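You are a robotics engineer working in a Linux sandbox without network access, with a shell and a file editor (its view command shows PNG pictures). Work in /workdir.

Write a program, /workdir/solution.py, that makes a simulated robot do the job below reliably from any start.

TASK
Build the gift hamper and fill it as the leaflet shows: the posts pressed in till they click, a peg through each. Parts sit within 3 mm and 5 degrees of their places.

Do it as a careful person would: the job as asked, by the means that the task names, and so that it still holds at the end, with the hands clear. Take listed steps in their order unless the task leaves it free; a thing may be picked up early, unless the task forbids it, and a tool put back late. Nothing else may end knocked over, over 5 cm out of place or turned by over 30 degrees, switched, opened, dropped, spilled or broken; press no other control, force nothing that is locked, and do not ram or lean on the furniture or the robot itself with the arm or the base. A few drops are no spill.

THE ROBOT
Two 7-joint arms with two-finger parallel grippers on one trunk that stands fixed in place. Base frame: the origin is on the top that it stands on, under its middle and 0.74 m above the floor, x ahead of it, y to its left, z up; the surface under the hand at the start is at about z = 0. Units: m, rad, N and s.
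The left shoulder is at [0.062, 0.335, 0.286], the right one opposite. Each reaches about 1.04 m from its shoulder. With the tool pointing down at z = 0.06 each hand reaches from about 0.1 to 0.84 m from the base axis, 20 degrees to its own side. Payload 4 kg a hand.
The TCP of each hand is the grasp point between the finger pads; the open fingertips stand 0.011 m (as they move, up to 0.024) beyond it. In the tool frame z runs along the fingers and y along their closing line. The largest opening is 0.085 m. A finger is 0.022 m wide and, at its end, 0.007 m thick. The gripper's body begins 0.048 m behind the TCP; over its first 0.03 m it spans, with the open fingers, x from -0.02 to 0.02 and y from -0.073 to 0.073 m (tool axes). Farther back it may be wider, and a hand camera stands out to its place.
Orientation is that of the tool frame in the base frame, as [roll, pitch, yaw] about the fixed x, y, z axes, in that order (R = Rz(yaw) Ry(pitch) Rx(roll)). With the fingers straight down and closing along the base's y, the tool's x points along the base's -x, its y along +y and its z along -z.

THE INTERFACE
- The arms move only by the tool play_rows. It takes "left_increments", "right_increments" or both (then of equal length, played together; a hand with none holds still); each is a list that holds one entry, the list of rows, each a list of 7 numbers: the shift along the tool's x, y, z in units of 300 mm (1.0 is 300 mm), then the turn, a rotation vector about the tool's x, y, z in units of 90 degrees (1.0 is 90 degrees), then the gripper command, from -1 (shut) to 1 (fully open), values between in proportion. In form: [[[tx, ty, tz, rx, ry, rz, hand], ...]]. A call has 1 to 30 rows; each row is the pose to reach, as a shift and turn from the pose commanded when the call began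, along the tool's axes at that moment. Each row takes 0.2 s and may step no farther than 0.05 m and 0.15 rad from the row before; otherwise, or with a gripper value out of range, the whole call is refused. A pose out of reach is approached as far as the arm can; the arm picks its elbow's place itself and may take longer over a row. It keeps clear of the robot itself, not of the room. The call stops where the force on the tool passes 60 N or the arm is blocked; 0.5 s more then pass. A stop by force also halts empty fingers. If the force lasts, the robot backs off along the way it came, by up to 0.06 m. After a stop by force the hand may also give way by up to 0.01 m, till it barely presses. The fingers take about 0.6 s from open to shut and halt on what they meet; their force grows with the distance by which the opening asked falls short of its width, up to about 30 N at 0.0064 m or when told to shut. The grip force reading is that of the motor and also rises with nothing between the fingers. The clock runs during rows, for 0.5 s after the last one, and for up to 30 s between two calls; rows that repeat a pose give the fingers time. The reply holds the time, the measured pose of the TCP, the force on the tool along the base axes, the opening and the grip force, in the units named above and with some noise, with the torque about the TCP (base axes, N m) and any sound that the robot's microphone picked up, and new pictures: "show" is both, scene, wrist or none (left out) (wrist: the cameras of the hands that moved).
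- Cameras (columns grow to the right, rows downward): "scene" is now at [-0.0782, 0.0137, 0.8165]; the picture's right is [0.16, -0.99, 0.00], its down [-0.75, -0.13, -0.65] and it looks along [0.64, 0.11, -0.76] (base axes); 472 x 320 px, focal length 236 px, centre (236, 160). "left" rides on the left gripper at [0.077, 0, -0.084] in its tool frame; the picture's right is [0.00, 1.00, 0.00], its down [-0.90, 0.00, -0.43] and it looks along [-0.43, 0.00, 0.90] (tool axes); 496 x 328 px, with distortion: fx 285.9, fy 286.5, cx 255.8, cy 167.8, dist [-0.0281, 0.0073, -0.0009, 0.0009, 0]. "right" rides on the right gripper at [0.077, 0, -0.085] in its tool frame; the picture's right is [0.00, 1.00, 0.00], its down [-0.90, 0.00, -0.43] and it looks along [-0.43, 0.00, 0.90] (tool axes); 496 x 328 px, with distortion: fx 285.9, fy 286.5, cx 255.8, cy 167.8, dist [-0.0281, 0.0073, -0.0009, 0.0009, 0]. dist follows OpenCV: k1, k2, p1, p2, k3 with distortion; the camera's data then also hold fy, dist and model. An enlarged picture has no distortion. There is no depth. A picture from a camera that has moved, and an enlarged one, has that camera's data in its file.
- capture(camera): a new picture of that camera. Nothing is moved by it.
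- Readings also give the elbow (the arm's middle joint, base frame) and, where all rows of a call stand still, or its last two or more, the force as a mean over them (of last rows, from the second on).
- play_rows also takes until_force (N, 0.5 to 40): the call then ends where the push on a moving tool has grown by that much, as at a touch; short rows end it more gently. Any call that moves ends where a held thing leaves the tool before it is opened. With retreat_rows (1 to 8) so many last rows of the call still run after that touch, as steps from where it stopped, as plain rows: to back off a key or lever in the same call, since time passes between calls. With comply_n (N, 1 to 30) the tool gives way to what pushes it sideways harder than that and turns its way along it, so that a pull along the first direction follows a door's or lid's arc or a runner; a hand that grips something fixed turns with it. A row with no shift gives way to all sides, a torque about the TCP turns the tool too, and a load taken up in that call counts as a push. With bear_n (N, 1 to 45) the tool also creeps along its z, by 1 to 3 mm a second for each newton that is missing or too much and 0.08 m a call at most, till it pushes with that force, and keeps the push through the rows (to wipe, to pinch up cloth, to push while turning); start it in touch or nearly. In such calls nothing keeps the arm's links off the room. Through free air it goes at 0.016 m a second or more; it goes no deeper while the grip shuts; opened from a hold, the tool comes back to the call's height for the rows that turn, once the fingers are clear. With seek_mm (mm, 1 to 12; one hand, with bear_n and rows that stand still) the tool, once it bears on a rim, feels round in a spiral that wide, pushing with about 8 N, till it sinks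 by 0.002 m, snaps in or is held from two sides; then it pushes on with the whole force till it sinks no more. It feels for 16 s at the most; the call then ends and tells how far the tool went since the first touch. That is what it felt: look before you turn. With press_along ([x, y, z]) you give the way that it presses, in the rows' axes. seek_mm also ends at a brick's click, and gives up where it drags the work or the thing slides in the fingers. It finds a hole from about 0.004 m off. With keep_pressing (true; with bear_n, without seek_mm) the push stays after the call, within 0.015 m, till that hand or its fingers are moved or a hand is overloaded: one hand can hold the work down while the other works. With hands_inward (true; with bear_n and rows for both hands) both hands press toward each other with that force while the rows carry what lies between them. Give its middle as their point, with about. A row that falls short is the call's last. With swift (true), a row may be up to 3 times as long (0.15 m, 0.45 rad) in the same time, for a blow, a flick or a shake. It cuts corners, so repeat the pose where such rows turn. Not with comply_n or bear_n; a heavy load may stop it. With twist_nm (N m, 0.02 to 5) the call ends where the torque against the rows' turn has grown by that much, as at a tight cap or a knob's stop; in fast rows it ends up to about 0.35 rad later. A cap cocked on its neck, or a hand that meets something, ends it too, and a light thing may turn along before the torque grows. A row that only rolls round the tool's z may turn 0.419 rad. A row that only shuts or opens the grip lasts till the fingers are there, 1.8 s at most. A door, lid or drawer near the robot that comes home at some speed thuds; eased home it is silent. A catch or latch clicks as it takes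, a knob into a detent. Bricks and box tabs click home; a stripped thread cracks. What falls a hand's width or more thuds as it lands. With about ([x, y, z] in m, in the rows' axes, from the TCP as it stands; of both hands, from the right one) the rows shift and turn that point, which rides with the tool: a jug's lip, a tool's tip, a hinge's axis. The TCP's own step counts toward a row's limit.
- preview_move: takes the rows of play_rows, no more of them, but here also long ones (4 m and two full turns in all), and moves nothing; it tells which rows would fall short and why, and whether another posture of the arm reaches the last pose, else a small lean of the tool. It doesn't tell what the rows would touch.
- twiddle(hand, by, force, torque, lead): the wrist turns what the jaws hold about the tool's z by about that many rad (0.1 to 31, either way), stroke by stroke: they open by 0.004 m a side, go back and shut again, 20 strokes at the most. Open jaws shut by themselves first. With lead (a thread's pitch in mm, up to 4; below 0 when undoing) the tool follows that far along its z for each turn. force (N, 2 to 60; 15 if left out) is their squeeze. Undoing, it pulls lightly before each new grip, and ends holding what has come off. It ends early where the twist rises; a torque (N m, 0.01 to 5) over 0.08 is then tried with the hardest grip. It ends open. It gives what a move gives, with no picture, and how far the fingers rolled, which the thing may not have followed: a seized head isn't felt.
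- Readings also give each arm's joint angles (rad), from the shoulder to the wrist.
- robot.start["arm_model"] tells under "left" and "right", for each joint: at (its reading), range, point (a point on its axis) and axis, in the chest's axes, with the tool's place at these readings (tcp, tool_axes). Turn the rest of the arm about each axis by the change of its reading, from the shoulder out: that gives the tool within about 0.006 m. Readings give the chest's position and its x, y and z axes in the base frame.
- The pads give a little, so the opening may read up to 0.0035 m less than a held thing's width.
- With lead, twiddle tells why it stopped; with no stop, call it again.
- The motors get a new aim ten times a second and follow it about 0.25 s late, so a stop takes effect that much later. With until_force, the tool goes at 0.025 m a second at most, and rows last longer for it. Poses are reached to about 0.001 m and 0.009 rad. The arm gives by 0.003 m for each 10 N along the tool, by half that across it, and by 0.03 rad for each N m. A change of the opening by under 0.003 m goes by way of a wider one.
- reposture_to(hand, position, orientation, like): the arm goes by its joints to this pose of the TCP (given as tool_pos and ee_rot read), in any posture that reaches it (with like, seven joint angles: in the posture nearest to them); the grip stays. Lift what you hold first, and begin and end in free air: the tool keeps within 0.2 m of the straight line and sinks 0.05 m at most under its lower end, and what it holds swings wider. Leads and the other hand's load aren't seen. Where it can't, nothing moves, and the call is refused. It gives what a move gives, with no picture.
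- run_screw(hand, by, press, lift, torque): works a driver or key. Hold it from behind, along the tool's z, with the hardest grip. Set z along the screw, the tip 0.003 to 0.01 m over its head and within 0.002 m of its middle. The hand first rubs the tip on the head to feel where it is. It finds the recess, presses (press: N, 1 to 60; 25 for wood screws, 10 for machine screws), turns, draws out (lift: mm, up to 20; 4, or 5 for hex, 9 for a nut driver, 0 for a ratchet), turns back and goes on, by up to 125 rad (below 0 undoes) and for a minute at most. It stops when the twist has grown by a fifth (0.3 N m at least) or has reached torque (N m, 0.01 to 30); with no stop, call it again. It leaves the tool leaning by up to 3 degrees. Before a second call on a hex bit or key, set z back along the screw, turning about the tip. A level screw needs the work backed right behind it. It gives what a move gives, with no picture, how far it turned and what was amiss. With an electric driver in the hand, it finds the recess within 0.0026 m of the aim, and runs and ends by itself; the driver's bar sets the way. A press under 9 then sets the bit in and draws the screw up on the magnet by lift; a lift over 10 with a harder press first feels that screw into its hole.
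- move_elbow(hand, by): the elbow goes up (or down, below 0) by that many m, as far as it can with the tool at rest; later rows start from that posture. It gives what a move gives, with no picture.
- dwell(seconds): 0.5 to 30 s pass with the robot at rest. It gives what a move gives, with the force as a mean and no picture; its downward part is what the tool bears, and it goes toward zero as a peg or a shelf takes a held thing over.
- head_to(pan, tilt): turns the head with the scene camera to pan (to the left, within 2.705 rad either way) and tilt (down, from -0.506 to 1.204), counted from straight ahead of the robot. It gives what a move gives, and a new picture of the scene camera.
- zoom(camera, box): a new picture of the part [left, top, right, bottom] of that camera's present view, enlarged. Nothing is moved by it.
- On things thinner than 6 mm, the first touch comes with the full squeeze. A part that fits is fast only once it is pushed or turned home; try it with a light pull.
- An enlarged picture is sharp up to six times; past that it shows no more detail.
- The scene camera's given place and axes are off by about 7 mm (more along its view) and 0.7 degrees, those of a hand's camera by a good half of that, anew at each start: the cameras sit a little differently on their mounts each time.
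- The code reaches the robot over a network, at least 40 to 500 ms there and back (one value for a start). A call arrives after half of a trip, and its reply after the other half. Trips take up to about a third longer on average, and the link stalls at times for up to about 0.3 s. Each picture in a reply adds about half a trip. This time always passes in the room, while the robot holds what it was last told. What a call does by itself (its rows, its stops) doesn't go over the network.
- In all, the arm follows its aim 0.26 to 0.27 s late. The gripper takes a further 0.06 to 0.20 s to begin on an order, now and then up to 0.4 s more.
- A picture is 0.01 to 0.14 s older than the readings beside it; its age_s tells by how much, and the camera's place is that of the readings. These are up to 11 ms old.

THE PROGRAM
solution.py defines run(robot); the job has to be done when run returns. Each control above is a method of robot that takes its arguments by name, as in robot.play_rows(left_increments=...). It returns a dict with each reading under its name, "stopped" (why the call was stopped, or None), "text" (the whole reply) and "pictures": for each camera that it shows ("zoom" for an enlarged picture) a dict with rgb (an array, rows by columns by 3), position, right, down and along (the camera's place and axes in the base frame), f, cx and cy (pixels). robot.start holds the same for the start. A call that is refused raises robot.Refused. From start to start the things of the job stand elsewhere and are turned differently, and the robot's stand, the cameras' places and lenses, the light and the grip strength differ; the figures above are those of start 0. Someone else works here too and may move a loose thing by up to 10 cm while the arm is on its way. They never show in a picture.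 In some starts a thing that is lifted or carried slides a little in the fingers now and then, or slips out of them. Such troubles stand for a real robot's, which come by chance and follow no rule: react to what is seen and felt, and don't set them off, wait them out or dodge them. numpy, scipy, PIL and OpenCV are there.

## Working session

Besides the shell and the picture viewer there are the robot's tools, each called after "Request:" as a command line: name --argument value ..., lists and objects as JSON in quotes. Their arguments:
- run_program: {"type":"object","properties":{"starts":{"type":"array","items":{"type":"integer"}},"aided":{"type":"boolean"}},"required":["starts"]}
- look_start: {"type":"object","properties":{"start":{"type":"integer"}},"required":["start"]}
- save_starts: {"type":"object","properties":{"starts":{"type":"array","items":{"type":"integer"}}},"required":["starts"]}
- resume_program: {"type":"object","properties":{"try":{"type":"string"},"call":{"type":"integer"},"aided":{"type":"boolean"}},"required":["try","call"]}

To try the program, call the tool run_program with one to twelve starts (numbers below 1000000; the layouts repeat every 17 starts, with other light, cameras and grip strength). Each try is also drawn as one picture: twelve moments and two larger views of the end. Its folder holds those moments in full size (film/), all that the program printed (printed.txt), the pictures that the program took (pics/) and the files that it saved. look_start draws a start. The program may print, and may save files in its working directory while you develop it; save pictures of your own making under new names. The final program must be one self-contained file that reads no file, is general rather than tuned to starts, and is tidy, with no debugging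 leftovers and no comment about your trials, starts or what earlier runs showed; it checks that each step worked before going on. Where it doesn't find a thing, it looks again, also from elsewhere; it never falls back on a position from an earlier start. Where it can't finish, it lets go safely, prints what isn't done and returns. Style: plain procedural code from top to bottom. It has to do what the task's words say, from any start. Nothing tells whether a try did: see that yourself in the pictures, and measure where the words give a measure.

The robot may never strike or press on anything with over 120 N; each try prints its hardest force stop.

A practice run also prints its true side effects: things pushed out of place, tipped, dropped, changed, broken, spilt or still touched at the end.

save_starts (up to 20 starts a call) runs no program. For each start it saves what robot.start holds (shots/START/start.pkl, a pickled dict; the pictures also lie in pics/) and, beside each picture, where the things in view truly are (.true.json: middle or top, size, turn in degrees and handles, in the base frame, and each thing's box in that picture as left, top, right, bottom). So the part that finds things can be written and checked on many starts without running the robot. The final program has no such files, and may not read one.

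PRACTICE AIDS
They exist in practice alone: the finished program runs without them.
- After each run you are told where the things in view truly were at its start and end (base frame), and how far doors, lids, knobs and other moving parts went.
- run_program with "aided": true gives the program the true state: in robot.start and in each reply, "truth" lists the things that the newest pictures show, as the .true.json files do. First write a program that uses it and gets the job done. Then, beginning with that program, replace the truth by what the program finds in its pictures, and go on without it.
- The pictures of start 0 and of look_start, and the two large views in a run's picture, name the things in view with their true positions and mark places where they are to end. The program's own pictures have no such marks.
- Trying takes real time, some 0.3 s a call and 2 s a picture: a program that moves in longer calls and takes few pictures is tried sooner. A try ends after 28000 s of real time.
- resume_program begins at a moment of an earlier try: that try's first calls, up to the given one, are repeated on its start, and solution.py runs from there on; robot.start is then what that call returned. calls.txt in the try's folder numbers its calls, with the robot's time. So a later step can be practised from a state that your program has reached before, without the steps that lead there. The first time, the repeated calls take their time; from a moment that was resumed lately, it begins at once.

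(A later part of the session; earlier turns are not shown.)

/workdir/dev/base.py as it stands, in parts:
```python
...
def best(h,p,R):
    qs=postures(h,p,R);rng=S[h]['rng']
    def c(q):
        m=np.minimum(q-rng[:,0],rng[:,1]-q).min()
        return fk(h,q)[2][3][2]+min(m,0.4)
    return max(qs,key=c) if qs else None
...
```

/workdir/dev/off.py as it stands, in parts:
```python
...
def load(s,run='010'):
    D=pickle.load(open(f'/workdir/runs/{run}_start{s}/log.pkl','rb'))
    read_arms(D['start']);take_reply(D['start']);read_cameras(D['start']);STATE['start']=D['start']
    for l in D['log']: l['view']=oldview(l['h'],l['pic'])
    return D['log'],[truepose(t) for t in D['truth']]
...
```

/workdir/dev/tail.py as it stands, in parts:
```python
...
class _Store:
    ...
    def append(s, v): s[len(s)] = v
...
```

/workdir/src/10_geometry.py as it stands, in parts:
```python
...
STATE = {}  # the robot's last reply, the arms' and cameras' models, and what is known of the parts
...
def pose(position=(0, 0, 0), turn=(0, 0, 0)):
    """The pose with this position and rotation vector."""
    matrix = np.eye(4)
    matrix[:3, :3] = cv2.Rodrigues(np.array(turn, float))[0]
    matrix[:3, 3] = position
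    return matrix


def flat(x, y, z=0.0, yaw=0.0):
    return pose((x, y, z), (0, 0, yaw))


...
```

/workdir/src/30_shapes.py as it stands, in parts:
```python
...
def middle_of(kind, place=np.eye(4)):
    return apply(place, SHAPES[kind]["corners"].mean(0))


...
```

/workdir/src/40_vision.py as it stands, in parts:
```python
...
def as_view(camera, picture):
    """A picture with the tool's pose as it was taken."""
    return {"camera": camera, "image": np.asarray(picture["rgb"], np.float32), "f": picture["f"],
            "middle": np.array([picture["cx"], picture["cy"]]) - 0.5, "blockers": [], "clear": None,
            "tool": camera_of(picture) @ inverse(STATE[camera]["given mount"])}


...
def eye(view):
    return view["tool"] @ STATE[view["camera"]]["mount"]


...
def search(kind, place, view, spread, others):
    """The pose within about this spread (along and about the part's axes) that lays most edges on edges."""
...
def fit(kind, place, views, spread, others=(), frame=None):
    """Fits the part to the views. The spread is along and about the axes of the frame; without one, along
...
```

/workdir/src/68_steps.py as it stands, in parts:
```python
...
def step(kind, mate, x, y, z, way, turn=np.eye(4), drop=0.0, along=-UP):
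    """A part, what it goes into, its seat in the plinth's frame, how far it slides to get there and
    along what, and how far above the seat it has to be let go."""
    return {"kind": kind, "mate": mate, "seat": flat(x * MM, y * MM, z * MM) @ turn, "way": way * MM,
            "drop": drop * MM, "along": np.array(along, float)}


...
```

```bash
cd /workdir; python3 - <<'P'
import json,glob
seen=set()
for f in sorted(glob.glob('shots/*/pics/*.true.json'))[:30]:
    d=json.load(open(f))
    d=d if isinstance(d,list) else d.get('things',d)
    for t in d:
        if ('divider' in t['name'] or 'rack' in t['name']) and t['name'] not in seen:
            seen.add(t['name']);print(t)
P
cat dev/t33.py; cat dev/plan3.py | head -40; cat src/55_detect*
```

```text
{'name': 'long notched divider', 'centre': [0.654, 0.087, 0.02], 'size': [0.153, 0.004, 0.03], 'yaw': 95.0, 'tilt': 0, 'foot_top_z': [0.005, 0.035], 'box': [-2, 209, 72, 229]}
{'name': 'short notched divider', 'centre': [0.68, 0.089, 0.02], 'size': [0.117, 0.004, 0.03], 'yaw': 95.0, 'tilt': 0, 'foot_top_z': [0.005, 0.035], 'box': [-2, 226, 68, 244]}
{'name': 'plain divider', 'centre': [0.732, 0.094, 0.018], 'size': [0.117, 0.004, 0.025], 'yaw': 95.0, 'tilt': 0, 'foot_top_z': [0.005, 0.03], 'box': [0, 253, 70, 269]}
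exec(open('/workdir/dev/off.py').read())
D=LOG(sys.argv[1]);n,job,st=D['choices'][int(sys.argv[2])];STATE.update(pickle.loads(st));take_reply(D['calls'][-1][2]);draw_hamper()
part=loose(job['kind'])[0];kind=job['kind'];print(n,kind,part['pose'].round(3))
t=time.time();print(len(all_picks(kind,part['pose'],scenery(part))),time.time()-t)
t=time.time();s=best_slide(kind,part['pose'],scenery(part));print(s,time.time()-t)
if s is not None:
    p=moved(part['pose'],s);print(clearance(p,SHAPES[kind]['boxes'],scenery(part)),len(all_picks(kind,p,scenery(part))))
# dry run of the routes: overview, hover, first aim pose
exec(open('/workdir/dev/plan.py').read())
def follow(robot,hand,rows): STATE[hand]['tool']=rows[-1]
STATE0=1
def reading(h,n): return np.ones(7) if n=='joint angles' else np.array(STATE['reply'][h+'_'+n])
def raise_elbow(*a): pass
def set_opening(robot,hand,o): STATE['reply'][hand+'_opening']=o
def look(robot,hand,*t): return {**STATE[hand]['whole view'],'tool':tool(hand)}
def look_round(*a): NOTE.append('ROUND');return [None]
for s in map(int,sys.argv[2:]):
    setup(s);out=[];STATE['working']='left';STATE['attempts']=[]
    for h in HANDS: STATE[h]['tool']=PARKED[h]
    for n,job in enumerate(STEPS):
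      if n>=int(sys.argv[1]):
        STATE['attempts']=[]
        for attempt in range(4):
            part,txt=dry(job)
            if part is None: out.append(txt);break
            try:
                part,plan=choose(None,job);h=plan['hand'];STATE['attempts'].append(plan);NOTE.clear();where='ov'
                overview(None,h,goals_of(job)[0]@plan['pose']);where='grip'
                aim=part['pose']@plan['turn']@plan['aim'];set_opening(None,h,plan['opening']);travel(None,h,moved(aim,HOVER*way_out(aim)))
                set_opening(None,h,plan['width']);STATE[h].update({'held':part,'in hand':inverse(plan['pose']),'tool':lifted(h,aim,aim[2,3]+HOVER)});where='aim'
                way=hamper()[:3,:3]@job['along']
                travel(None,h,moved(holding_at(h,moved(seat_of(job),-way*(job['way']+(0.009 if 'divider' in job['kind'] else 0.0015)))),0.035*UP+stand_off(job)))
                STATE[h]['held']=None;at=holding_at(h,raised(seat_of(job),job['drop']));STATE[h]['tool']=lifted(h,at,at[2,3]+HOVER)
                vs=vantages(h,middle_of(job['kind'],seat_of(job)),0.24)[:3];old=part['pose'];part['pose']=seat_of(job);where='round'
                for v in vs: travel(None,h,v);set_opening(None,h,0.085)
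                out.append(job['kind'][:2]+':'+txt+''.join(x for x in NOTE if x=='ROUND')+(f'V{len(vs)}' if len(vs)<3 else ''));break
            except Setback as e:
                out.append(f"{job['kind'][:2]}:{txt}!{where}")
                for h in HANDS: STATE[h]['held']=None;STATE[h]['tool']=PARKED[h]
      else: part=None
      if part is None: part=[p for p in STATE['parts'] if p['kind']==job['kind'] and not p['built']][0]
      part.update(built=True,seat=job['seat'],play=np.eye(4));put_hamper(hamper());draw_hamper()
    print(s,*out,flush=True)


def visible(kind, place, view, others=()):
    """The share of the part that the picture shows."""
    return 1 - covered(view, apply(place, SHAPES[kind]["skin"]), list(others)).mean()


def stands_out(kind, place, view):
    """The share of the table just round the part that has another colour than the part."""
    bounds = apply(place, SHAPES[kind]["corners"]) - place[:3, 3]
    hull = cv2.convexHull(bounds[:, :2].astype(np.float32))[:, 0]
    rim = np.concatenate([np.linspace(a, b, 8) + 0.005 * (b - a)[::-1] * (1, -1) / (norm(b - a) + 1e-9)
                          for a, b in zip(hull, np.roll(hull, -1, 0))])
    points = np.c_[rim + place[:2, 3], np.zeros(len(rim))]
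    places = pixels(view, points[~covered(view, points, [(kind, place)])])[None]
    return 1 - colours_at(share(view, SHAPES[kind]["colour"]), places).mean() if places.size else 1.0


def judge(kind, place, views, others):
    """Fits the part to each view that shows it; returns the best pose and the mean merit."""
    fits = []
    for view in views:
        weight = visible(kind, place, view, others)
        if weight > 0.5:
            seen, support = fit(kind, place, [view], level(0.003, 0.03), others)
            merit = support * colour_match(kind, seen, view, others) * stands_out(kind, seen, view) ** 0.5
            fits.append((merit, weight ** 3, seen))
    if not fits:
        return place, 0.0
    merits, weights, places = zip(*fits)
    return places[np.argmax(np.multiply(merits, weights))], np.average(merits, weights=weights)


def overlap(first, second):
    depth = -gap(first[1], SHAPES[first[0]]["boxes"], second[1], SHAPES[second[0]]["boxes"])
    return depth > (0.03 if second[0] == "stand" else 0.004)


def candidates(kind, views, count, known):
    """Places on the table where such a part may lie, each with its merit."""
    found = []
    for view in views:
        for place in likely_places(kind, view, known, count):
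            if not any(overlap((kind, place), other) for other in known):
                turns = (0, np.pi) if kind == "post" else (0,)
                place, support = max((fit(kind, place @ flat(0, 0, 0, turn), [view], level(0.005, 0.06), known)
                                      for turn in turns), key=lambda result: result[1])
                if (support * colour_match(kind, place, view, known) > 0.25
                        and all(apart(place, other)[0] > 0.004 for _, other, _ in found)):
                    found.append((kind, *judge(kind, place, views, known)))
    return found


def in_slot(kind, place, views):
    """The pose and merit of such a divider in this slot of the rack."""
    fits = []
    for view in views:
        if visible(kind, place, view) > 0.8:
            seen, support = fit(kind, place, [view], (0.003, 0.0015, 0, 0, 0, 0.015), scenery(kind="rack"), place)
            fits.append((seen, support * colour_match(kind, seen, view, scenery(kind="rack"))))
    return (max(fits, key=lambda result: result[1])[0], np.mean([merit for _, merit in fits])) if fits else (place, 0)


def missing_parts():
    """The parts whose place is not known, and that should stand as they were laid out."""
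    return [part for part in STATE["parts"] if part["pose"] is None and part["lost at"] is None]


def detect_dividers(views):
    """Shares the missing dividers out among the rack's slots."""
    missing = [part for part in missing_parts() if "divider" in part["kind"]]
    for _, rack in scenery(kind="rack") if missing else ():
        slots = [rack @ flat(0, y * MM, 5 * MM) for y in SLOTS]
        slots = [slot for slot in slots if all(
            apart(slot, place)[0] > 0.013 for kind, place in scenery() if "divider" in kind)]
        fits = [[in_slot(part["kind"], slot, views) for slot in slots] for part in missing]
        for row, column in zip(*linear_sum_assignment([[-merit for _, merit in row] for row in fits])):
            if fits[row][column][1] > 0.25:
                missing[row]["pose"] = fits[row][column][0]


def detect(views, kinds):
    """Gives the missing parts of these kinds the best places that do not overlap a known thing."""
    wanted = [part["kind"] for part in missing_parts() if part["kind"] in kinds]
    found = [candidate for kind in sorted(set(wanted))
             for candidate in candidates(kind, views, 2 + wanted.count(kind), scenery())]
    for kind, place, merit in sorted(found, key=lambda candidate: -candidate[2]):
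        missing = [part for part in missing_parts() if part["kind"] == kind]
        if missing and merit > (0.2 if kind == "rack" else 0.3) and not any(
                overlap((kind, place), other) or apart(place, other[1])[0] < 0.004 for other in scenery()):
            missing[0]["pose"] = place


def new_part(kind, place=None):
    return {"kind": kind, "pose": place, "built": False, "lost at": None, "doubted": False}


def find_stands(view):
    """The leaflets stand before the arms' shoulders, the left one facing the robot, the right one the parts."""
    for middle in (flat(0.13, 0.35), flat(0.38, -0.16, 0, np.pi)):
        fits = [fit("stand", middle @ flat(x, y, 0, yaw), [view], (0.015, 0.015, 0.004, 0.008, 0.008, 0.05))
                for x in (-0.04, 0, 0.04) for y in (-0.04, 0, 0.04) for yaw in (-0.15, 0, 0.15)]
        place = max(fits, key=lambda result: result[1])[0]
        STATE["parts"].append(new_part("stand", flat(*place[:2, 3], 0, yaw_of(place))))
```

```bash
cd /workdir; export OMP_NUM_THREADS=1 OPENBLAS_NUM_THREADS=1; cat > dev/t36.py <<'P'
exec(open('/workdir/dev/off.py').read())
import json
STATE['left']={'given mount':np.eye(4),'mount':np.eye(4)}
def V(run,n):
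    j=json.load(open(f'/workdir/runs/{run}/pics/{n}_zoom.json'));j['rgb']=cv2.imread(f'/workdir/runs/{run}/pics/{n}_zoom.png')[...,::-1]
    return as_view('left',j)
if __name__=='__main__':
  for n in (518,520,563,565,604,606,689,691):
    v=V('029_start418',n);best=None
    for x in (0.715,0.725,0.735,0.745):
      for y in (0.15,0.16,0.17,0.18):
        for yaw in (0,):
          p=flat(x,y,0.016,np.arctan2(0.932,-0.365))@pose(turn=(np.pi/2,0,0))@pose(-middle_of('plain divider'))
          q,s=fit('plain divider',p,[v],(0.005,0.005,0.004,0.02,0.02,0.03))
          if best is None or s>best[1]: best=q,s
    d=best[0];best2=None
    for x in (0.69,0.7,0.71,0.72):
      for y in (0.15,0.16,0.17,0.18):
        for yaw in (1.6,1.66):
          q,s=fit('rack',flat(x,y,0,yaw),[v],(0.005,0.005,0.004,0.01,0.01,0.03),[('plain divider',d)])
          if best2 is None or s>best2[1]: best2=q,s
    print(n,'div',(middle_of('plain divider',d)*1000).round(1),d[2,:3].round(3),round(best[1],2),'rack',(best2[0][:3,3]*1000).round(1),best2[0][2,:3].round(3),round(best2[1],2))
P
python3 dev/t36.py
```

```text
518 div [733.2 145.8  11.4] [-0.003  1.     0.008] 0.74 rack [721.5 184.5  -7.9] [ 0.002 -0.     1.   ] 0.68
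520 div [732.8 146.4   9.5] [-0.006  1.    -0.002] 0.73 rack [722.7 157.1  -7.9] [-0.    -0.002  1.   ] 0.56
563 div [729.8 148.1  11.5] [-0.002  1.    -0.011] 0.66 rack [721.3 147.8  -8. ] [ 0.001 -0.003  1.   ] 0.68
565 div [731.3 144.6   9.8] [-0.002  1.    -0.002] 0.63 rack [721.1 147.4  -8. ] [ 0.001 -0.004  1.   ] 0.67
604 div [736.6 150.9  11.5] [0.    1.    0.011] 0.64 rack [720.3 167.6  -8. ] [-0.    -0.003  1.   ] 0.62
606 div [738.  147.4   9.8] [ 0.     1.    -0.002] 0.61 rack [721.2 149.5  -8. ] [ 0.001 -0.007  1.   ] 0.58
689 div [737.3 148.   11.1] [-0.002  1.     0.004] 0.71 rack [722.2 166.5  -7.8] [0.001 0.    1.   ] 0.7
691 div [737.8 147.1   9.9] [-0.004  1.     0.013] 0.73 rack [722.7 157.8  -7.8] [0.001 0.    1.   ] 0.57
```

```bash
cd /workdir; sed -n '1,330p' runs/029_start419/calls.txt | awk '{printf "%s:%d:%s ", $1,$2,substr($4,1,1)}'; echo; ls runs/029_start419/pics | grep png | head -110 | sed 's/_zoom.png//' | tr '\n' ' '; python3 - <<'P'
import cv2,json,numpy as np,glob,os
r='runs/029_start419/pics/'
fs=sorted(glob.glob(r+'*_zoom.png'),key=lambda f:int(os.path.basename(f).split('_')[0]))
ims=[]
for f in fs[24:104]:
    im=cv2.resize(cv2.imread(f),(200,132),interpolation=cv2.INTER_AREA);cv2.putText(im,os.path.basename(f).split('_')[0],(3,14),0,0.5,(0,255,255),1);ims.append(im)
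cv2.imwrite('pics/a.png',np.vstack([np.hstack(ims[i:i+8]) for i in range(0,80,8)]))
P
```

```text
1:11:r 2:21:r 3:22:p 4:22:z 5:25:p 6:25:z 7:27:p 8:27:z 9:30:p 10:30:z 11:57:p 12:59:m 13:59:z 14:62:p 15:66:p 16:66:z 17:69:p 18:69:z 19:71:p 20:71:z 21:75:p 22:78:p 23:82:p 24:82:z 25:86:p 26:86:z 27:90:p 28:93:p 29:93:z 30:97:p 31:97:z 32:107:p 33:111:p 34:114:p 35:117:p 36:117:z 37:119:p 38:122:p 39:126:p 40:128:m 41:128:z 42:129:p 43:130:z 44:131:p 45:134:p 46:135:p 47:137:p 48:139:p 49:143:p 50:147:p 51:147:z 52:150:p 53:150:z 54:153:p 55:155:p 56:157:p 57:157:z 58:160:p 59:160:z 60:175:p 61:175:z 62:179:p 63:182:p 64:182:z 65:185:p 66:185:z 67:187:p 68:187:z 69:200:p 70:200:z 71:202:p 72:204:p 73:204:z 74:206:p 75:206:z 76:207:p 77:210:p 78:211:p 79:214:p 80:214:z 81:217:p 82:217:z 83:219:p 84:219:z 85:221:p 86:222:p 87:223:p 88:224:p 89:225:p 90:226:p 91:227:p 92:229:p 93:230:p 94:232:p 95:233:p 96:233:z 97:235:p 98:237:p 99:241:p 100:244:p 101:246:p 102:246:z 103:250:p 104:253:p 105:253:z 106:256:p 107:257:z 108:261:p 109:264:p 110:264:z 111:266:p 112:268:p 113:268:z 114:270:p 115:270:z 116:271:p 117:274:p 118:275:p 119:277:p 120:277:z 121:279:p 122:279:z 123:281:p 124:281:z 125:283:p 126:284:p 127:286:p 128:287:p 129:292:p 130:294:p 131:295:p 132:296:p 133:298:p 134:299:p 135:300:p 136:301:p 137:302:p 138:306:p 139:308:p 140:310:p 141:312:p 142:313:p 143:314:p 144:316:p 145:318:p 146:320:p 147:324:p 148:327:p 149:329:m 150:330:p 151:331:z 152:334:p 153:337:p 154:337:z 155:341:p 156:341:z 157:347:p 158:351:p 159:351:z 160:354:p 161:354:z 162:356:p 163:358:p 164:358:z 165:361:p 166:361:z 167:375:p 168:375:z 169:379:p 170:379:z 171:382:p 172:385:p 173:386:z 174:389:p 175:389:z 176:392:p 177:394:p 178:397:p 179:398:p 180:399:p 181:402:p 182:403:p 183:407:p 184:411:p 185:413:p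 186:413:z 187:416:p 188:419:p 189:420:z 190:423:p 191:423:z 192:429:p 193:431:p 194:431:z 195:434:p 196:434:z 197:437:p 198:439:p 199:439:z 200:442:p 201:442:z 202:444:p 203:445:z 204:459:p 205:460:z 206:463:p 207:464:z 208:467:p 209:470:p 210:470:z 211:474:p 212:474:z 213:487:p 214:489:p 215:492:p 216:493:p 217:495:p 218:497:p 219:498:p 220:502:p 221:506:p 222:507:m 223:509:p 224:509:z 225:513:p 226:516:p 227:516:z 228:519:p 229:520:z 230:525:p 231:529:p 232:530:z 233:533:p 234:533:z 235:535:p 236:537:p 237:537:z 238:540:p 239:540:z 240:554:p 241:554:z 242:558:p 243:558:z 244:561:p 245:564:p 246:565:z 247:568:p 248:568:z 249:581:p 250:584:p 251:586:p 252:587:p 253:590:p 254:591:p 255:595:p 256:599:p 257:601:p 258:601:z 259:604:p 260:607:p 261:608:z 262:611:p 263:611:z 264:617:p 265:619:p 266:619:z 267:622:p 268:622:z 269:625:p 270:627:p 271:627:z 272:630:p 273:630:z 274:633:p 275:633:z 276:648:p 277:649:z 278:652:p 279:652:z 280:656:p 281:659:p 282:659:z 283:663:p 284:663:z 285:677:p 286:677:z 287:679:p 288:683:p 289:687:p 290:687:z 291:688:p 292:688:z 293:690:p 294:691:p 295:694:p 296:695:p 297:697:p 298:698:z 299:702:p 300:705:p 301:705:z 302:707:p 303:707:z 304:709:p 305:711:p 306:712:p 307:717:p 308:718:p 309:720:p 310:721:p 311:722:p 312:727:p 313:733:p 314:734:p 315:736:p 316:737:p 317:739:p 318:739:z 319:743:p 320:746:p 321:746:z 322:750:p 323:750:z 324:753:p 325:753:z 326:756:p 327:760:p 328:760:z 329:762:p 330:762:z 
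000_left.png 000_right.png 000_scene.png 006 008 011 013 017 021 024 026 032 034 038 041 048 054 057 067 069 074 076 079 082 085 087 090 093 095 1012 1014 1017 1019 101 1022 1024 1030 1032 1034 103 1045 1048 1052 1054 1057 1059 105 1064 1066 1068 1077 1079 1082 1084 1088 1090 1095 1097 1099 1113 1116 1119 1123 1127 1129 1135 1138 1140 1148 1151 1154 1159 1161 1164 1166 1172 1174 1181 1184 1186 118 1201 1203 1206 1210 1213 1215 1220 1224 1226 1239 1242 1245 1250 1252 1258 125 1267 1269 1273 1275 1279 1282 1285 1287 129 131 135 138 140 
```

View /workdir/pics/a.png

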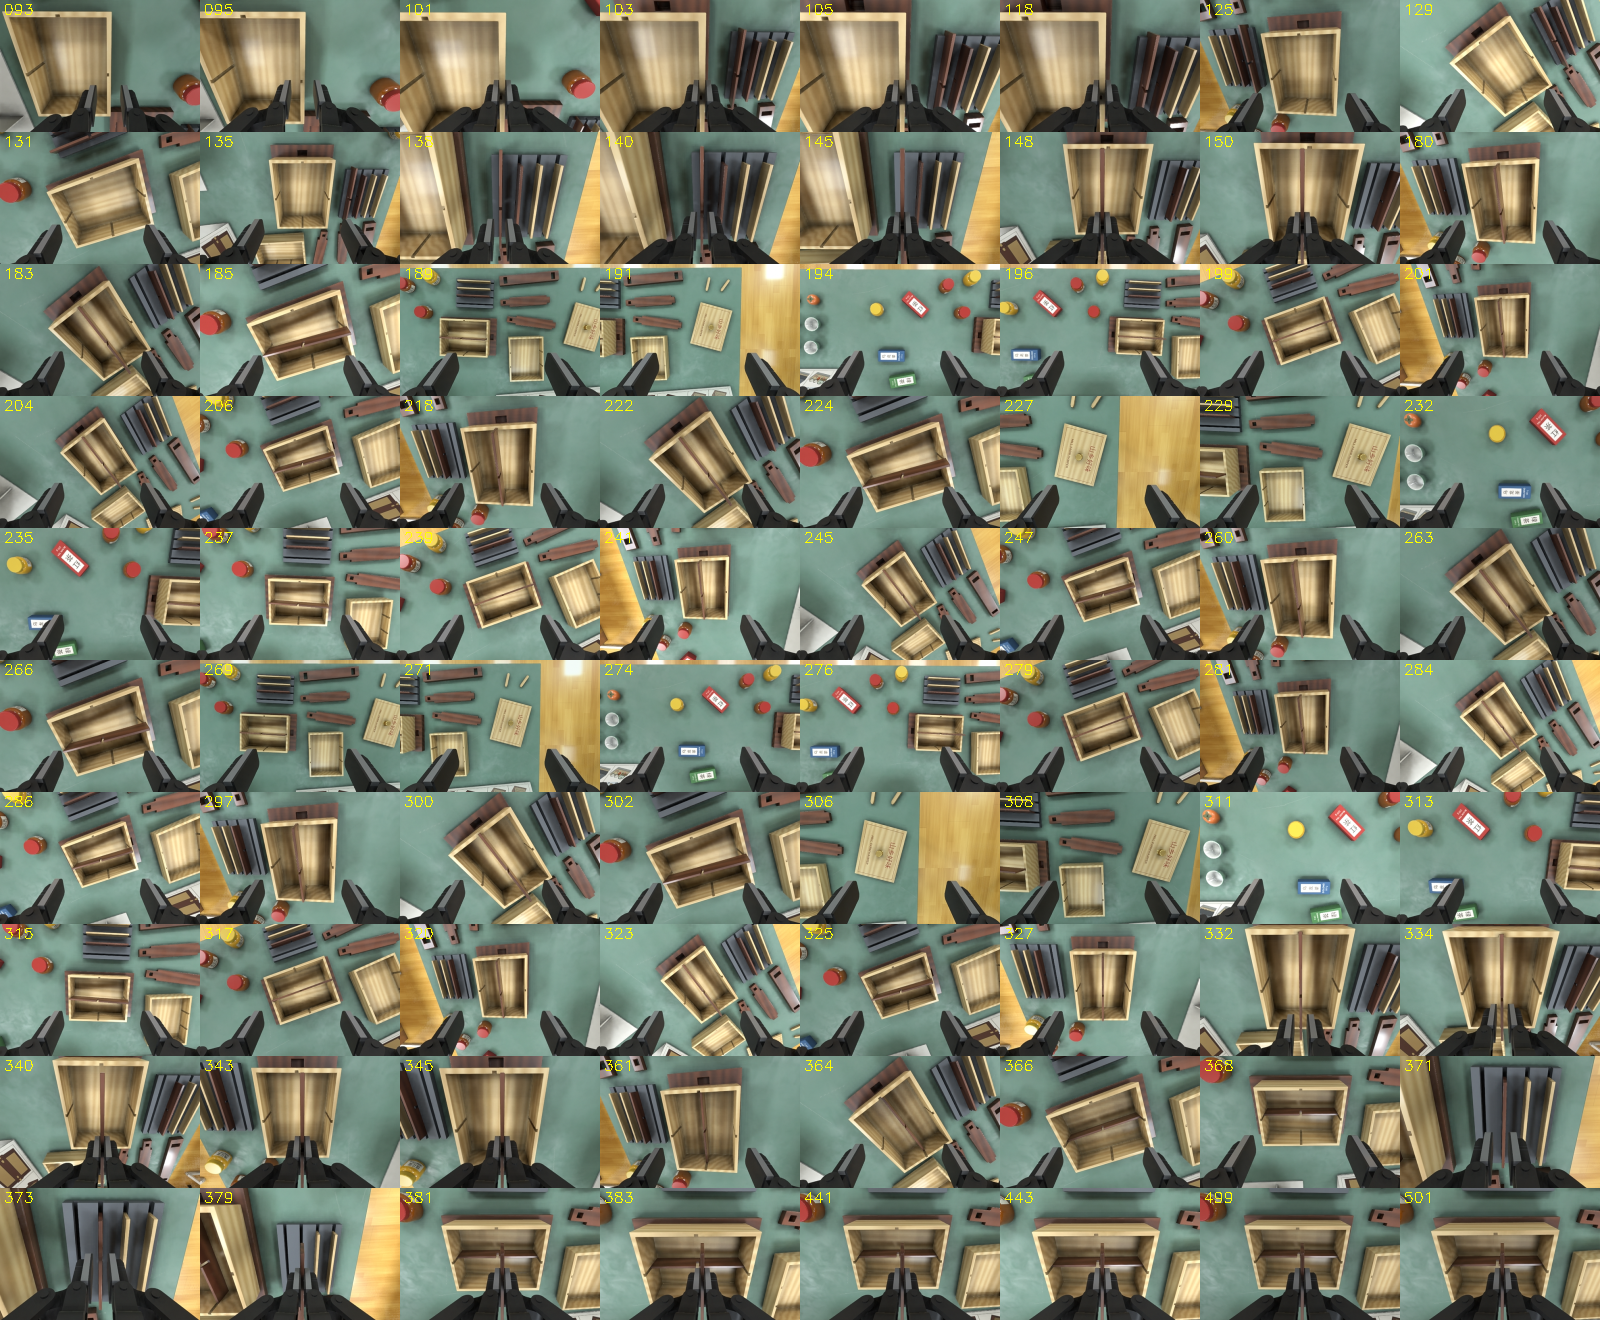

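```bash
cd /workdir; python3 - <<'P'
import cv2,json,numpy as np,glob,os
r='runs/029_start419/pics/'
ims=[]
for n in ('150','180','185','302','334','366','383','443','501'):
    im=cv2.imread(r+n+'_zoom.png');im=cv2.resize(im,(620,410),interpolation=cv2.INTER_CUBIC);cv2.putText(im,n,(3,20),0,0.7,(0,255,255),2);ims.append(im)
cv2.imwrite('pics/a.png',np.vstack([np.hstack(ims[i:i+3]) for i in range(0,9,3)]))
fs=sorted(int(os.path.basename(f).split('_')[0]) for f in glob.glob(r+'*_zoom.png'));print([f for f in fs if 500<f<860])
P
sed -n '330,720p' runs/029_start419/calls.txt | awk '$4=="zoom"{printf "%s:%d ", $1,$2}'
```

```text
[501, 566, 569, 629, 631, 688, 695, 697, 701, 703, 705, 708, 710, 718, 721, 723, 746, 750, 752, 754, 759, 761, 766, 769, 771, 782, 785, 787, 789, 794, 796, 803, 806, 808, 823, 827, 829, 831, 834, 836, 842, 844, 846, 857]
330:762 335:769 337:774 339:776 395:865 397:867 451:956 453:958 517:1051 519:1053 578:1154 580:1156 635:1246 642:1261 644:1264 648:1270 650:1273 652:1277 655:1282 657:1284 665:1295 667:1298 669:1300 692:1346 696:1354 698:1358 700:1362 704:1369 706:1371 711:1379 714:1385 716:1387 
```

View /workdir/pics/a.png

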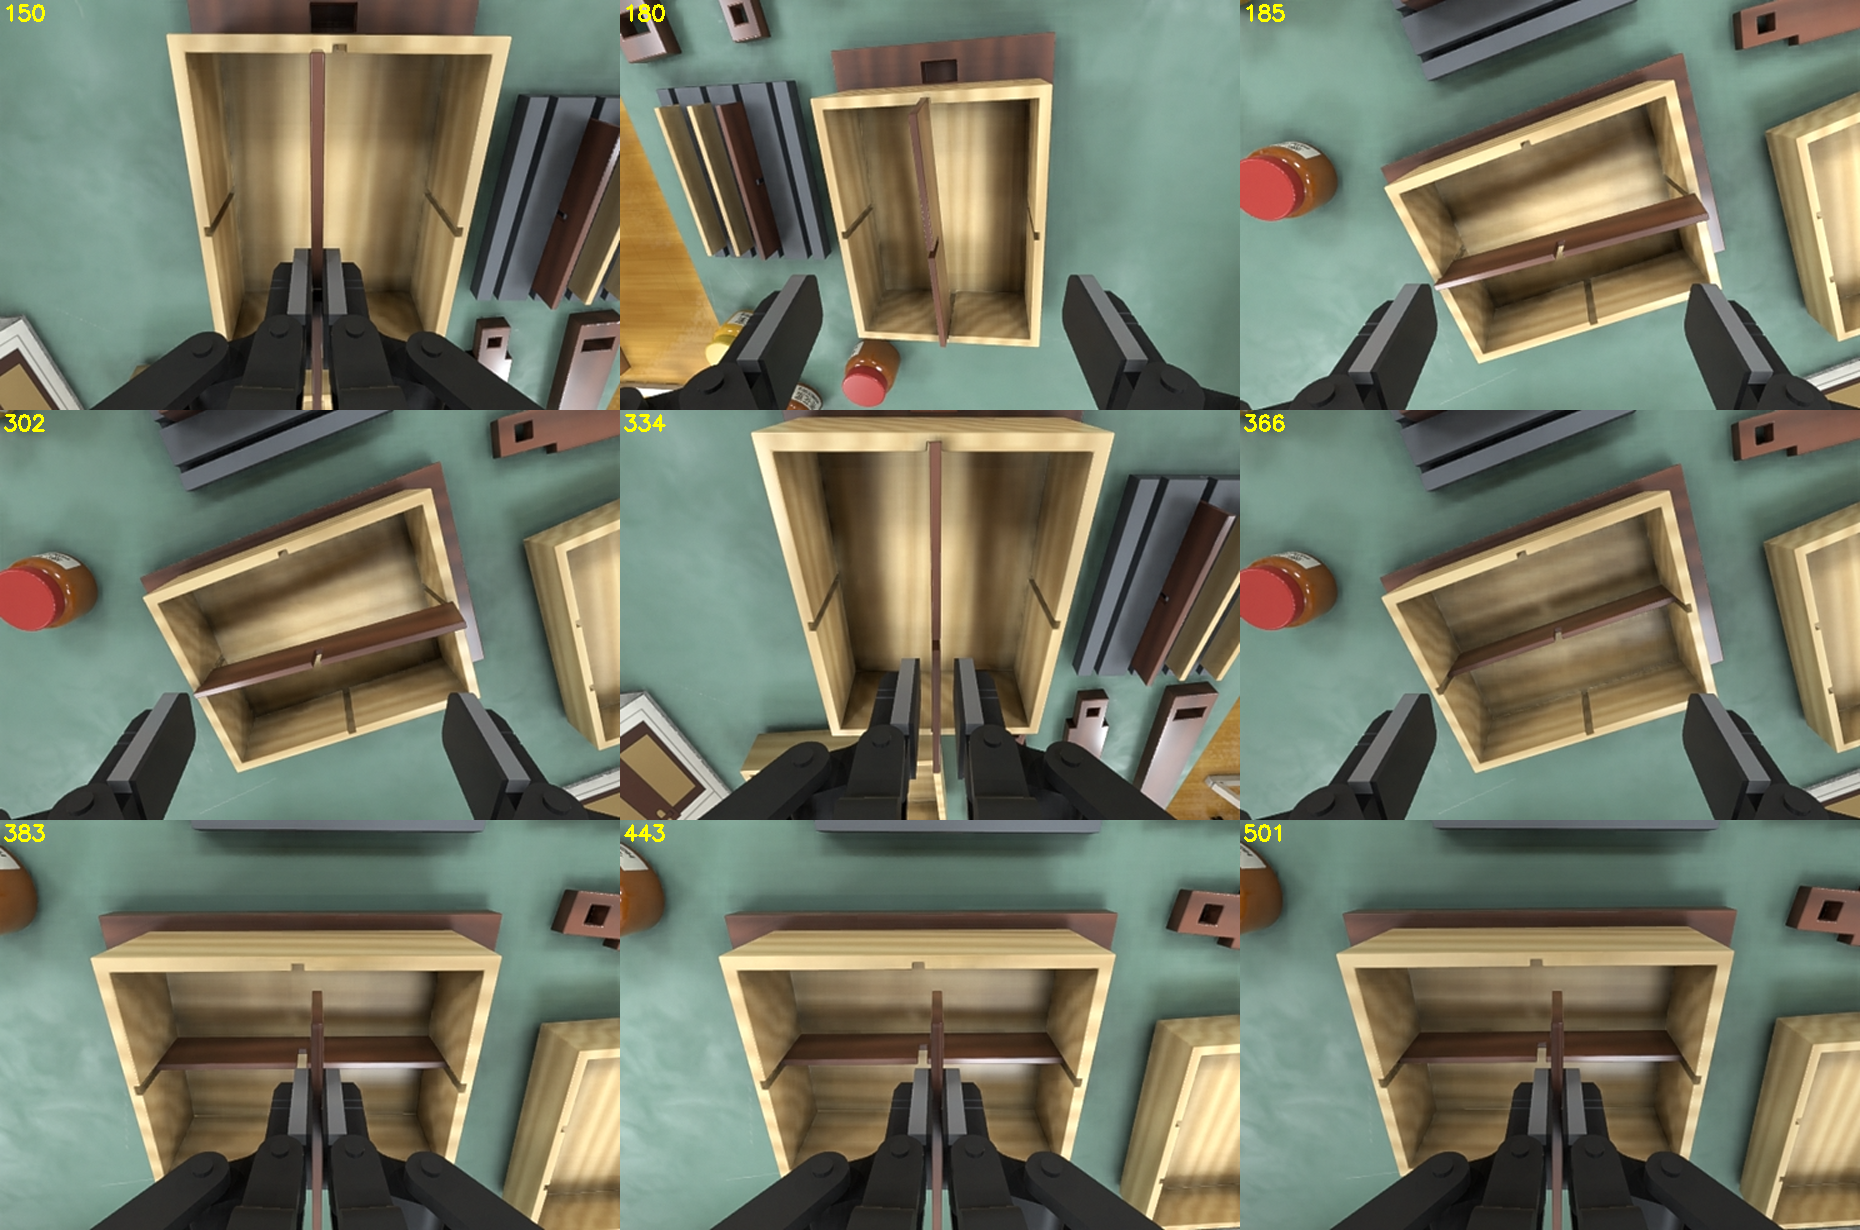

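```bash
cd /workdir; python3 - <<'P'
import glob,re,collections
C=collections.Counter();long=[]
for f in sorted(glob.glob('runs/02[3-7]_*/log.txt')):
    L=open(f).read().split('\n');i=0;step=''
    for i,l in enumerate(L):
        if l.startswith('STEP'): step=l
        if l.startswith(' > thread'):
            j=i+2;n=0
            while j<len(L) and not L[j].startswith((' > ',' ! ')): n+="'until_force': 1.5" in L[j];j+=1
            C[n]+=1
            if n>4: long.append((f,i,n,step))
print(sorted(C.items()));print(*long,sep='\n')
P
cat dev/lg.sh
```

```text
[(1, 11), (2, 7), (3, 8), (4, 13), (5, 8), (9, 2), (11, 1)]
('runs/024_start300/log.txt', 259, 5, 'STEP 2 short divider call 123 cpu 37')
('runs/024_start302/log.txt', 267, 5, 'STEP 2 short divider call 126 cpu 41')
('runs/024_start302/log.txt', 912, 5, 'STEP 8 plain divider call 417 cpu 70')
('runs/024_start303/log.txt', 831, 11, 'STEP 8 plain divider call 393 cpu 68')
('runs/024_start303/log.txt', 976, 5, 'STEP 9 plain divider call 481 cpu 74')
('runs/024_start304/log.txt', 863, 5, 'STEP 9 plain divider call 398 cpu 69')
('runs/024_start305/log.txt', 163, 9, 'STEP 1 long divider call 74 cpu 32')
('runs/024_start308/log.txt', 1020, 5, 'STEP 9 plain divider call 480 cpu 97')
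('runs/024_start309/log.txt', 854, 5, 'STEP 9 plain divider call 391 cpu 64')
('runs/024_start311/log.txt', 1039, 5, 'STEP 9 plain divider call 482 cpu 106')
('runs/025_start306/log.txt', 332, 9, 'STEP 9 plain divider call 150 cpu 408')
#!/bin/bash
# lg.sh run from_call to_call [width]: the log between two calls, without the simple fits
awk -v a=$2 -v b=$3 '/^ +#[0-9]+/{n=substr($1,2)+0} n>=a&&n<=b' /workdir/runs/$1/log.txt | grep -v zoom | sed "s/ j3=[-0-9.]*//; s/  */ /g; s/'until_force'/uf/; s/; the commanded pose is now the measured one//" | cut -c1-${4:-190}
```

```bash
cd /workdir; python3 - <<'P'
import glob,re
for f in sorted(glob.glob('runs/02[3-7]_*/log.txt')):
    L=open(f).read().split('\n')
    for i,l in enumerate(L):
        if l.startswith('STEP'): step=l
        if l.startswith(' > thread'):
            j=i+2;T=[];ref=None
            while j<len(L) and not L[j].startswith((' > ',' ! ')):
                m=re.search(r"\[\s*([-\d.]+)\s+([-\d.]+)\s+([-\d.]+)\s*\] F",L[j])
                if "'until_force': 7" in L[j]: ref=float(m[3])
                if "'until_force': 1.5" in L[j]: T.append([float(m[k]) for k in (1,2,3)])
                j+=1
            if len(T)>2: print(f[5:17],step[5:14],' '.join(f"({t[0]-T[0][0]:.1f},{t[1]-T[0][1]:.1f}|{t[2]-ref:.1f})" for t in T))
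P
python3 - <<'P'
import json,glob,os
r='/workdir/runs/029_start419/pics/'
for n in (150,345,383,443,501,569,631,688,695,697,701,703,705,708,710,718,721,723):
    j=json.load(open(r+f'{n}_zoom.json'));print(n,j['position'],j['right'],j['along'],j['f'],j['cx'])
P
```

```text
023_start205 1 long di (0.0,0.0|-1.4) (-0.2,1.1|-2.4) (-1.0,0.2|-2.1) (-0.4,1.0|-5.8)
023_start205 2 short d (0.0,0.0|-1.2) (0.6,-0.2|-2.0) (0.6,-0.5|-4.6)
024_start300 2 short d (0.0,0.0|-1.1) (-0.3,-0.9|-1.3) (-0.3,-0.4|-1.6) (-1.6,-0.2|-2.0) (-1.5,-0.1|-4.3)
024_start300 8 plain d (0.0,0.0|-1.4) (-0.1,0.1|-1.9) (0.3,0.6|-3.9)
024_start301 2 short d (0.0,0.0|-1.4) (-1.1,-0.4|-1.9) (-1.2,-0.1|-5.5)
024_start302 2 short d (0.0,0.0|-0.8) (0.4,0.0|-1.2) (1.4,0.1|-1.9) (2.2,0.9|-1.3) (1.1,0.5|-4.2)
024_start302 8 plain d (0.0,0.0|-1.4) (0.3,-1.2|-2.1) (0.1,-0.4|-2.0) (0.2,-0.7|-1.5) (0.2,-0.7|-5.6)
024_start303 1 long di (0.0,0.0|-1.7) (0.2,0.0|-1.9) (-0.4,0.7|-1.5) (-0.2,0.8|-5.5)
024_start303 8 plain d (0.0,0.0|-1.1) (0.1,-1.7|-1.8) (0.0,0.2|-1.0) (0.1,-1.6|-1.5) (0.8,-0.4|-1.8) (0.4,-1.0|-1.6) (1.0,-1.0|-1.1) (0.3,-1.4|-2.5) (-0.5,-1.7|-1.4) (0.9,-1.1|-1.5) (0.4,-0.5|-4.5)
024_start303 9 plain d (0.0,0.0|-1.0) (-1.6,-0.4|-1.4) (-0.4,-0.9|-1.8) (-0.9,-0.2|-1.6) (-0.9,-0.5|-5.1)
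024_start304 1 long di (0.0,0.0|-1.2) (-0.8,0.5|-1.6) (-1.3,-0.1|-2.1) (-1.2,-0.2|-4.9)
024_start304 2 short d (0.0,0.0|-1.2) (-0.3,0.0|-1.3) (-0.6,0.2|-1.7) (0.0,-0.1|-4.3)
024_start304 8 plain d (0.0,0.0|-1.5) (-0.1,-0.3|-1.8) (1.3,-0.5|-1.9) (0.2,-0.5|-5.1)
024_start304 9 plain d (0.0,0.0|-1.5) (-0.4,0.1|-2.5) (-1.7,-0.1|-1.5) (0.1,0.6|-1.5) (-1.9,0.1|-5.5)
024_start305 1 long di (0.0,0.0|-2.1) (0.1,0.4|-1.8) (0.2,0.1|-2.0) (-0.5,-0.1|-1.6) (0.3,0.0|-1.5) (0.3,0.0|-1.7) (0.5,0.0|-1.8) (0.2,-0.4|-1.4) (-0.4,0.4|-5.1)
024_start305 2 short d (0.0,0.0|0.1) (-2.5,1.3|-2.2) (-2.7,0.9|-1.4) (-3.3,1.3|-5.3)
024_start305 8 plain d (0.0,0.0|-2.5) (1.1,-0.2|-1.6) (-0.3,-0.2|-1.5) (1.1,0.3|-4.9)
024_start305 9 plain d (0.0,0.0|-1.4) (-0.3,-0.1|-1.8) (0.3,-0.3|-4.4)
024_start306 2 short d (0.0,0.0|-1.1) (-1.2,-0.2|-1.2) (-0.9,0.8|-5.9)
024_start307 2 short d (0.0,0.0|-1.9) (0.2,-0.1|-1.7) (0.0,-0.3|-5.6)
024_start307 9 plain d (0.0,0.0|-1.4) (0.4,0.5|-0.8) (-0.8,0.5|-2.3) (-1.3,0.4|-3.8)
024_start308 1 long di (0.0,0.0|-1.4) (0.0,0.2|-1.3) (-0.2,0.5|-5.6)
024_start308 2 short d (0.0,0.0|-2.0) (0.1,0.0|-2.7) (-0.7,0.2|-2.2) (-1.2,0.6|-3.2)
024_start308 8 plain d (0.0,0.0|-1.3) (-0.6,0.4|-2.1) (-1.0,0.3|-1.2) (-0.4,0.8|-3.4)
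024_start308 9 plain d (0.0,0.0|-1.2) (-0.8,0.2|-0.2) (-0.4,-0.7|-1.0) (0.4,0.0|-1.6) (0.4,0.4|-3.2)
024_start309 2 short d (0.0,0.0|-2.0) (-0.7,0.9|-1.1) (-0.4,-0.4|-1.6) (0.0,-0.6|-4.3)
024_start309 8 plain d (0.0,0.0|-1.3) (-1.2,-0.5|-2.1) (-1.1,-0.6|-3.9)
024_start309 9 plain d (0.0,0.0|-1.4) (0.0,0.3|-1.0) (0.6,-0.7|-0.8) (-0.7,0.0|-1.5) (-1.3,-0.5|-5.0)
024_start310 8 plain d (0.0,0.0|-1.5) (0.4,-0.2|-2.0) (1.3,0.3|-2.0) (0.6,0.4|-4.3)
024_start311 2 short d (0.0,0.0|-1.2) (-0.2,0.6|-2.4) (0.7,1.1|-1.2) (-0.7,1.0|-4.9)
024_start311 9 plain d (0.0,0.0|-2.0) (0.5,0.7|-1.8) (0.7,0.1|-1.9) (0.5,-0.3|-2.6) (1.1,0.4|-4.2)
025_start306 9 plain d (0.0,0.0|-0.5) (-1.6,-0.3|-0.1) (-0.2,-1.6|-1.1) (-0.1,-1.7|-0.9) (-0.9,-0.9|-1.6) (-0.5,-1.6|-0.6) (-0.9,-1.3|-1.3) (0.1,-1.1|-0.8) (-2.0,-1.1|-4.2)
150 [0.5675, 0.2066, 0.2048] [0.9993, -0.0379, 0.0055] [-0.0114, -0.4317, -0.9019] 276.3 254.7
345 [0.5614, 0.0525, 0.2064] [-0.9989, 0.0473, 0.0011] [0.0194, 0.4322, -0.9016] 276.3 254.7
383 [0.6664, 0.1193, 0.2] [-0.0436, -0.9991, 0.0064] [-0.4315, 0.013, -0.902] 276.3 254.7
443 [0.6677, 0.119, 0.2049] [-0.0447, -0.999, 0.0049] [-0.4355, 0.015, -0.9001] 276.3 254.7
501 [0.6665, 0.1178, 0.2046] [-0.0476, -0.9989, 0.0037] [-0.4369, 0.0174, -0.8993] 276.3 254.7
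569 [0.6672, 0.1198, 0.2038] [-0.0371, -0.9993, 0.0033] [-0.4363, 0.0133, -0.8997] 276.3 254.7
631 [0.6669, 0.1176, 0.2047] [-0.0426, -0.9991, 0.0029] [-0.4343, 0.016, -0.9005] 276.3 254.7
688 [0.6643, 0.3599, 0.1625] [-0.008, -1.0, 0.0018] [-0.4264, 0.0017, -0.9045] 276.3 254.7
695 [0.62, 0.0008, 0.4478] [0.0015, -1.0, -0.0005] [-0.0648, 0.0005, -0.9979] 276.3 254.7
697 [0.6193, -0.2808, 0.447] [-0.0063, -1.0, 0.0011] [-0.0649, -0.0007, -0.9979] 276.3 254.7
701 [0.6193, 0.519, 0.4467] [-0.0059, -1.0, 0.0017] [-0.0647, -0.0013, -0.9979] 276.3 254.7
703 [0.6205, 0.2621, 0.4466] [0.0045, -1.0, -0.0001] [-0.0651, -0.0002, -0.9979] 276.3 254.7
705 [0.6585, 0.1267, 0.2834] [-0.0443, -0.9991, -0.0019] [-0.4335, 0.0209, -0.9009] 324.1 251.8
708 [0.6217, 0.3592, 0.1831] [-0.0045, -1.0, 0.0007] [-0.4307, 0.0013, -0.9025] 352.4 252.0
710 [0.624, 0.36, 0.1505] [0.0038, -1.0, 0.0003] [-0.4314, -0.0018, -0.9022] 306.3 248.3
718 [0.6229, 0.359, 0.1841] [0.004, -1.0, -0.0021] [-0.4237, 0.0002, -0.9058] 276.3 254.7
721 [0.6316, 0.1207, 0.2366] [-0.0411, -0.9992, 0.0012] [-0.4323, 0.0167, -0.9016] 276.3 254.7
723 [0.633, 0.1198, 0.2046] [-0.0412, -0.9992, 0.0012] [-0.432, 0.0167, -0.9017] 276.3 254.7
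```

```bash
cd /workdir; export OMP_NUM_THREADS=1 OPENBLAS_NUM_THREADS=1; cat > dev/t37.py <<'P'
import numpy as np,sys
PLAY,BEVEL,reach=0.5,1.9,58.5
def ov(d): return np.maximum(np.abs(d[...,0]),np.abs(d[...,1])+np.abs(d[...,3])*reach)-PLAY
def trial(true,mode,R):
    ch=np.random.default_rng(R.integers(1e9))
    if mode=='old': g=ch.normal(size=(8000,4))*(0.8,0.8,0.3,0.004)
    else: g=ch.standard_t(4,size=(20000,4))*(SX,0.6,0.25,0.0035)
    w=np.ones(len(g))
    for n in range(1,29):
        if mode=='old' and n==15: w[:]=1
        if mode=='mean' or mode=='old': a=np.average(g,0,w)
        else:
            l=g[ch.choice(len(g),500,p=w/w.sum())];near=ov(l[:,None]-l)<W;a=l[near[near.sum(1).argmax()]].mean(0)
        at=a+R.normal(size=4)*(0.25,0.25,0,0.002)
        o=ov(true-at+R.normal(size=4)*(0.1,0.1,0,0.0005))
        if o<0.1: return n
        at[2]=true[2]-max(0,BEVEL-o)+R.normal()*0.35
        d=g-at;o=ov(d);w=w*(0.03+(o>0)*np.exp(-0.5*((d[:,2]-np.maximum(0,BEVEL-o))/0.3)**2))
    return 29
for mode,SX,W in (('old',0,0),('mean',0.9,0),('mode',0.9,0.3),('mode',0.9,0.7),('mode',1.1,0.5)):
    out=[]
    for name,f in (('usual',lambda R:R.normal(size=4)*(0.7,0.6,0.3,0.004)),('x2.5',lambda R:R.normal(size=4)*(0.3,0.6,0.3,0.004)+(2.5,0,0,0)),('x4',lambda R:R.normal(size=4)*(0.3,0.6,0.3,0.004)+(4,0,0,0)),('y2',lambda R:R.normal(size=4)*(0.7,0.3,0.3,0.004)+(0,2,0,0)),('yaw',lambda R:R.normal(size=4)*(0.7,0.6,0.3,0.002)+(0,0,0,0.018))):
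        R=np.random.default_rng(1);N=np.array([trial(f(R),mode,R) for _ in range(60)])
        out.append(f"{name}: {N.mean():.1f} >14:{(N>14).mean():.2f} >28:{(N>28).mean():.2f}")
    print(mode,SX,W,*out,sep=' | ',flush=True)
P
time python3 dev/t37.py
```

```text
old | 0 | 0 | usual: 5.7 >14:0.05 >28:0.02 | x2.5: 21.4 >14:0.62 >28:0.52 | x4: 29.0 >14:1.00 >28:1.00 | y2: 14.8 >14:0.33 >28:0.13 | yaw: 28.9 >14:1.00 >28:0.98
mean | 0.9 | 0 | usual: 4.9 >14:0.02 >28:0.02 | x2.5: 19.7 >14:0.65 >28:0.32 | x4: 28.9 >14:1.00 >28:0.98 | y2: 17.1 >14:0.47 >28:0.22 | yaw: 22.6 >14:0.90 >28:0.20
mode | 0.9 | 0.3 | usual: 4.3 >14:0.03 >28:0.00 | x2.5: 7.2 >14:0.13 >28:0.00 | x4: 10.8 >14:0.13 >28:0.02 | y2: 8.8 >14:0.10 >28:0.00 | yaw: 13.9 >14:0.37 >28:0.03
mode | 0.9 | 0.7 | usual: 3.7 >14:0.02 >28:0.00 | x2.5: 9.0 >14:0.17 >28:0.02 | x4: 12.4 >14:0.27 >28:0.00 | y2: 8.9 >14:0.12 >28:0.00 | yaw: 19.0 >14:0.72 >28:0.13
mode | 1.1 | 0.5 | usual: 4.3 >14:0.03 >28:0.00 | x2.5: 5.9 >14:0.07 >28:0.00 | x4: 9.9 >14:0.08 >28:0.02 | y2: 9.5 >14:0.12 >28:0.00 | yaw: 16.8 >14:0.65 >28:0.05
real	0m39.991s
user	0m37.302s
sys	0m2.495s
```

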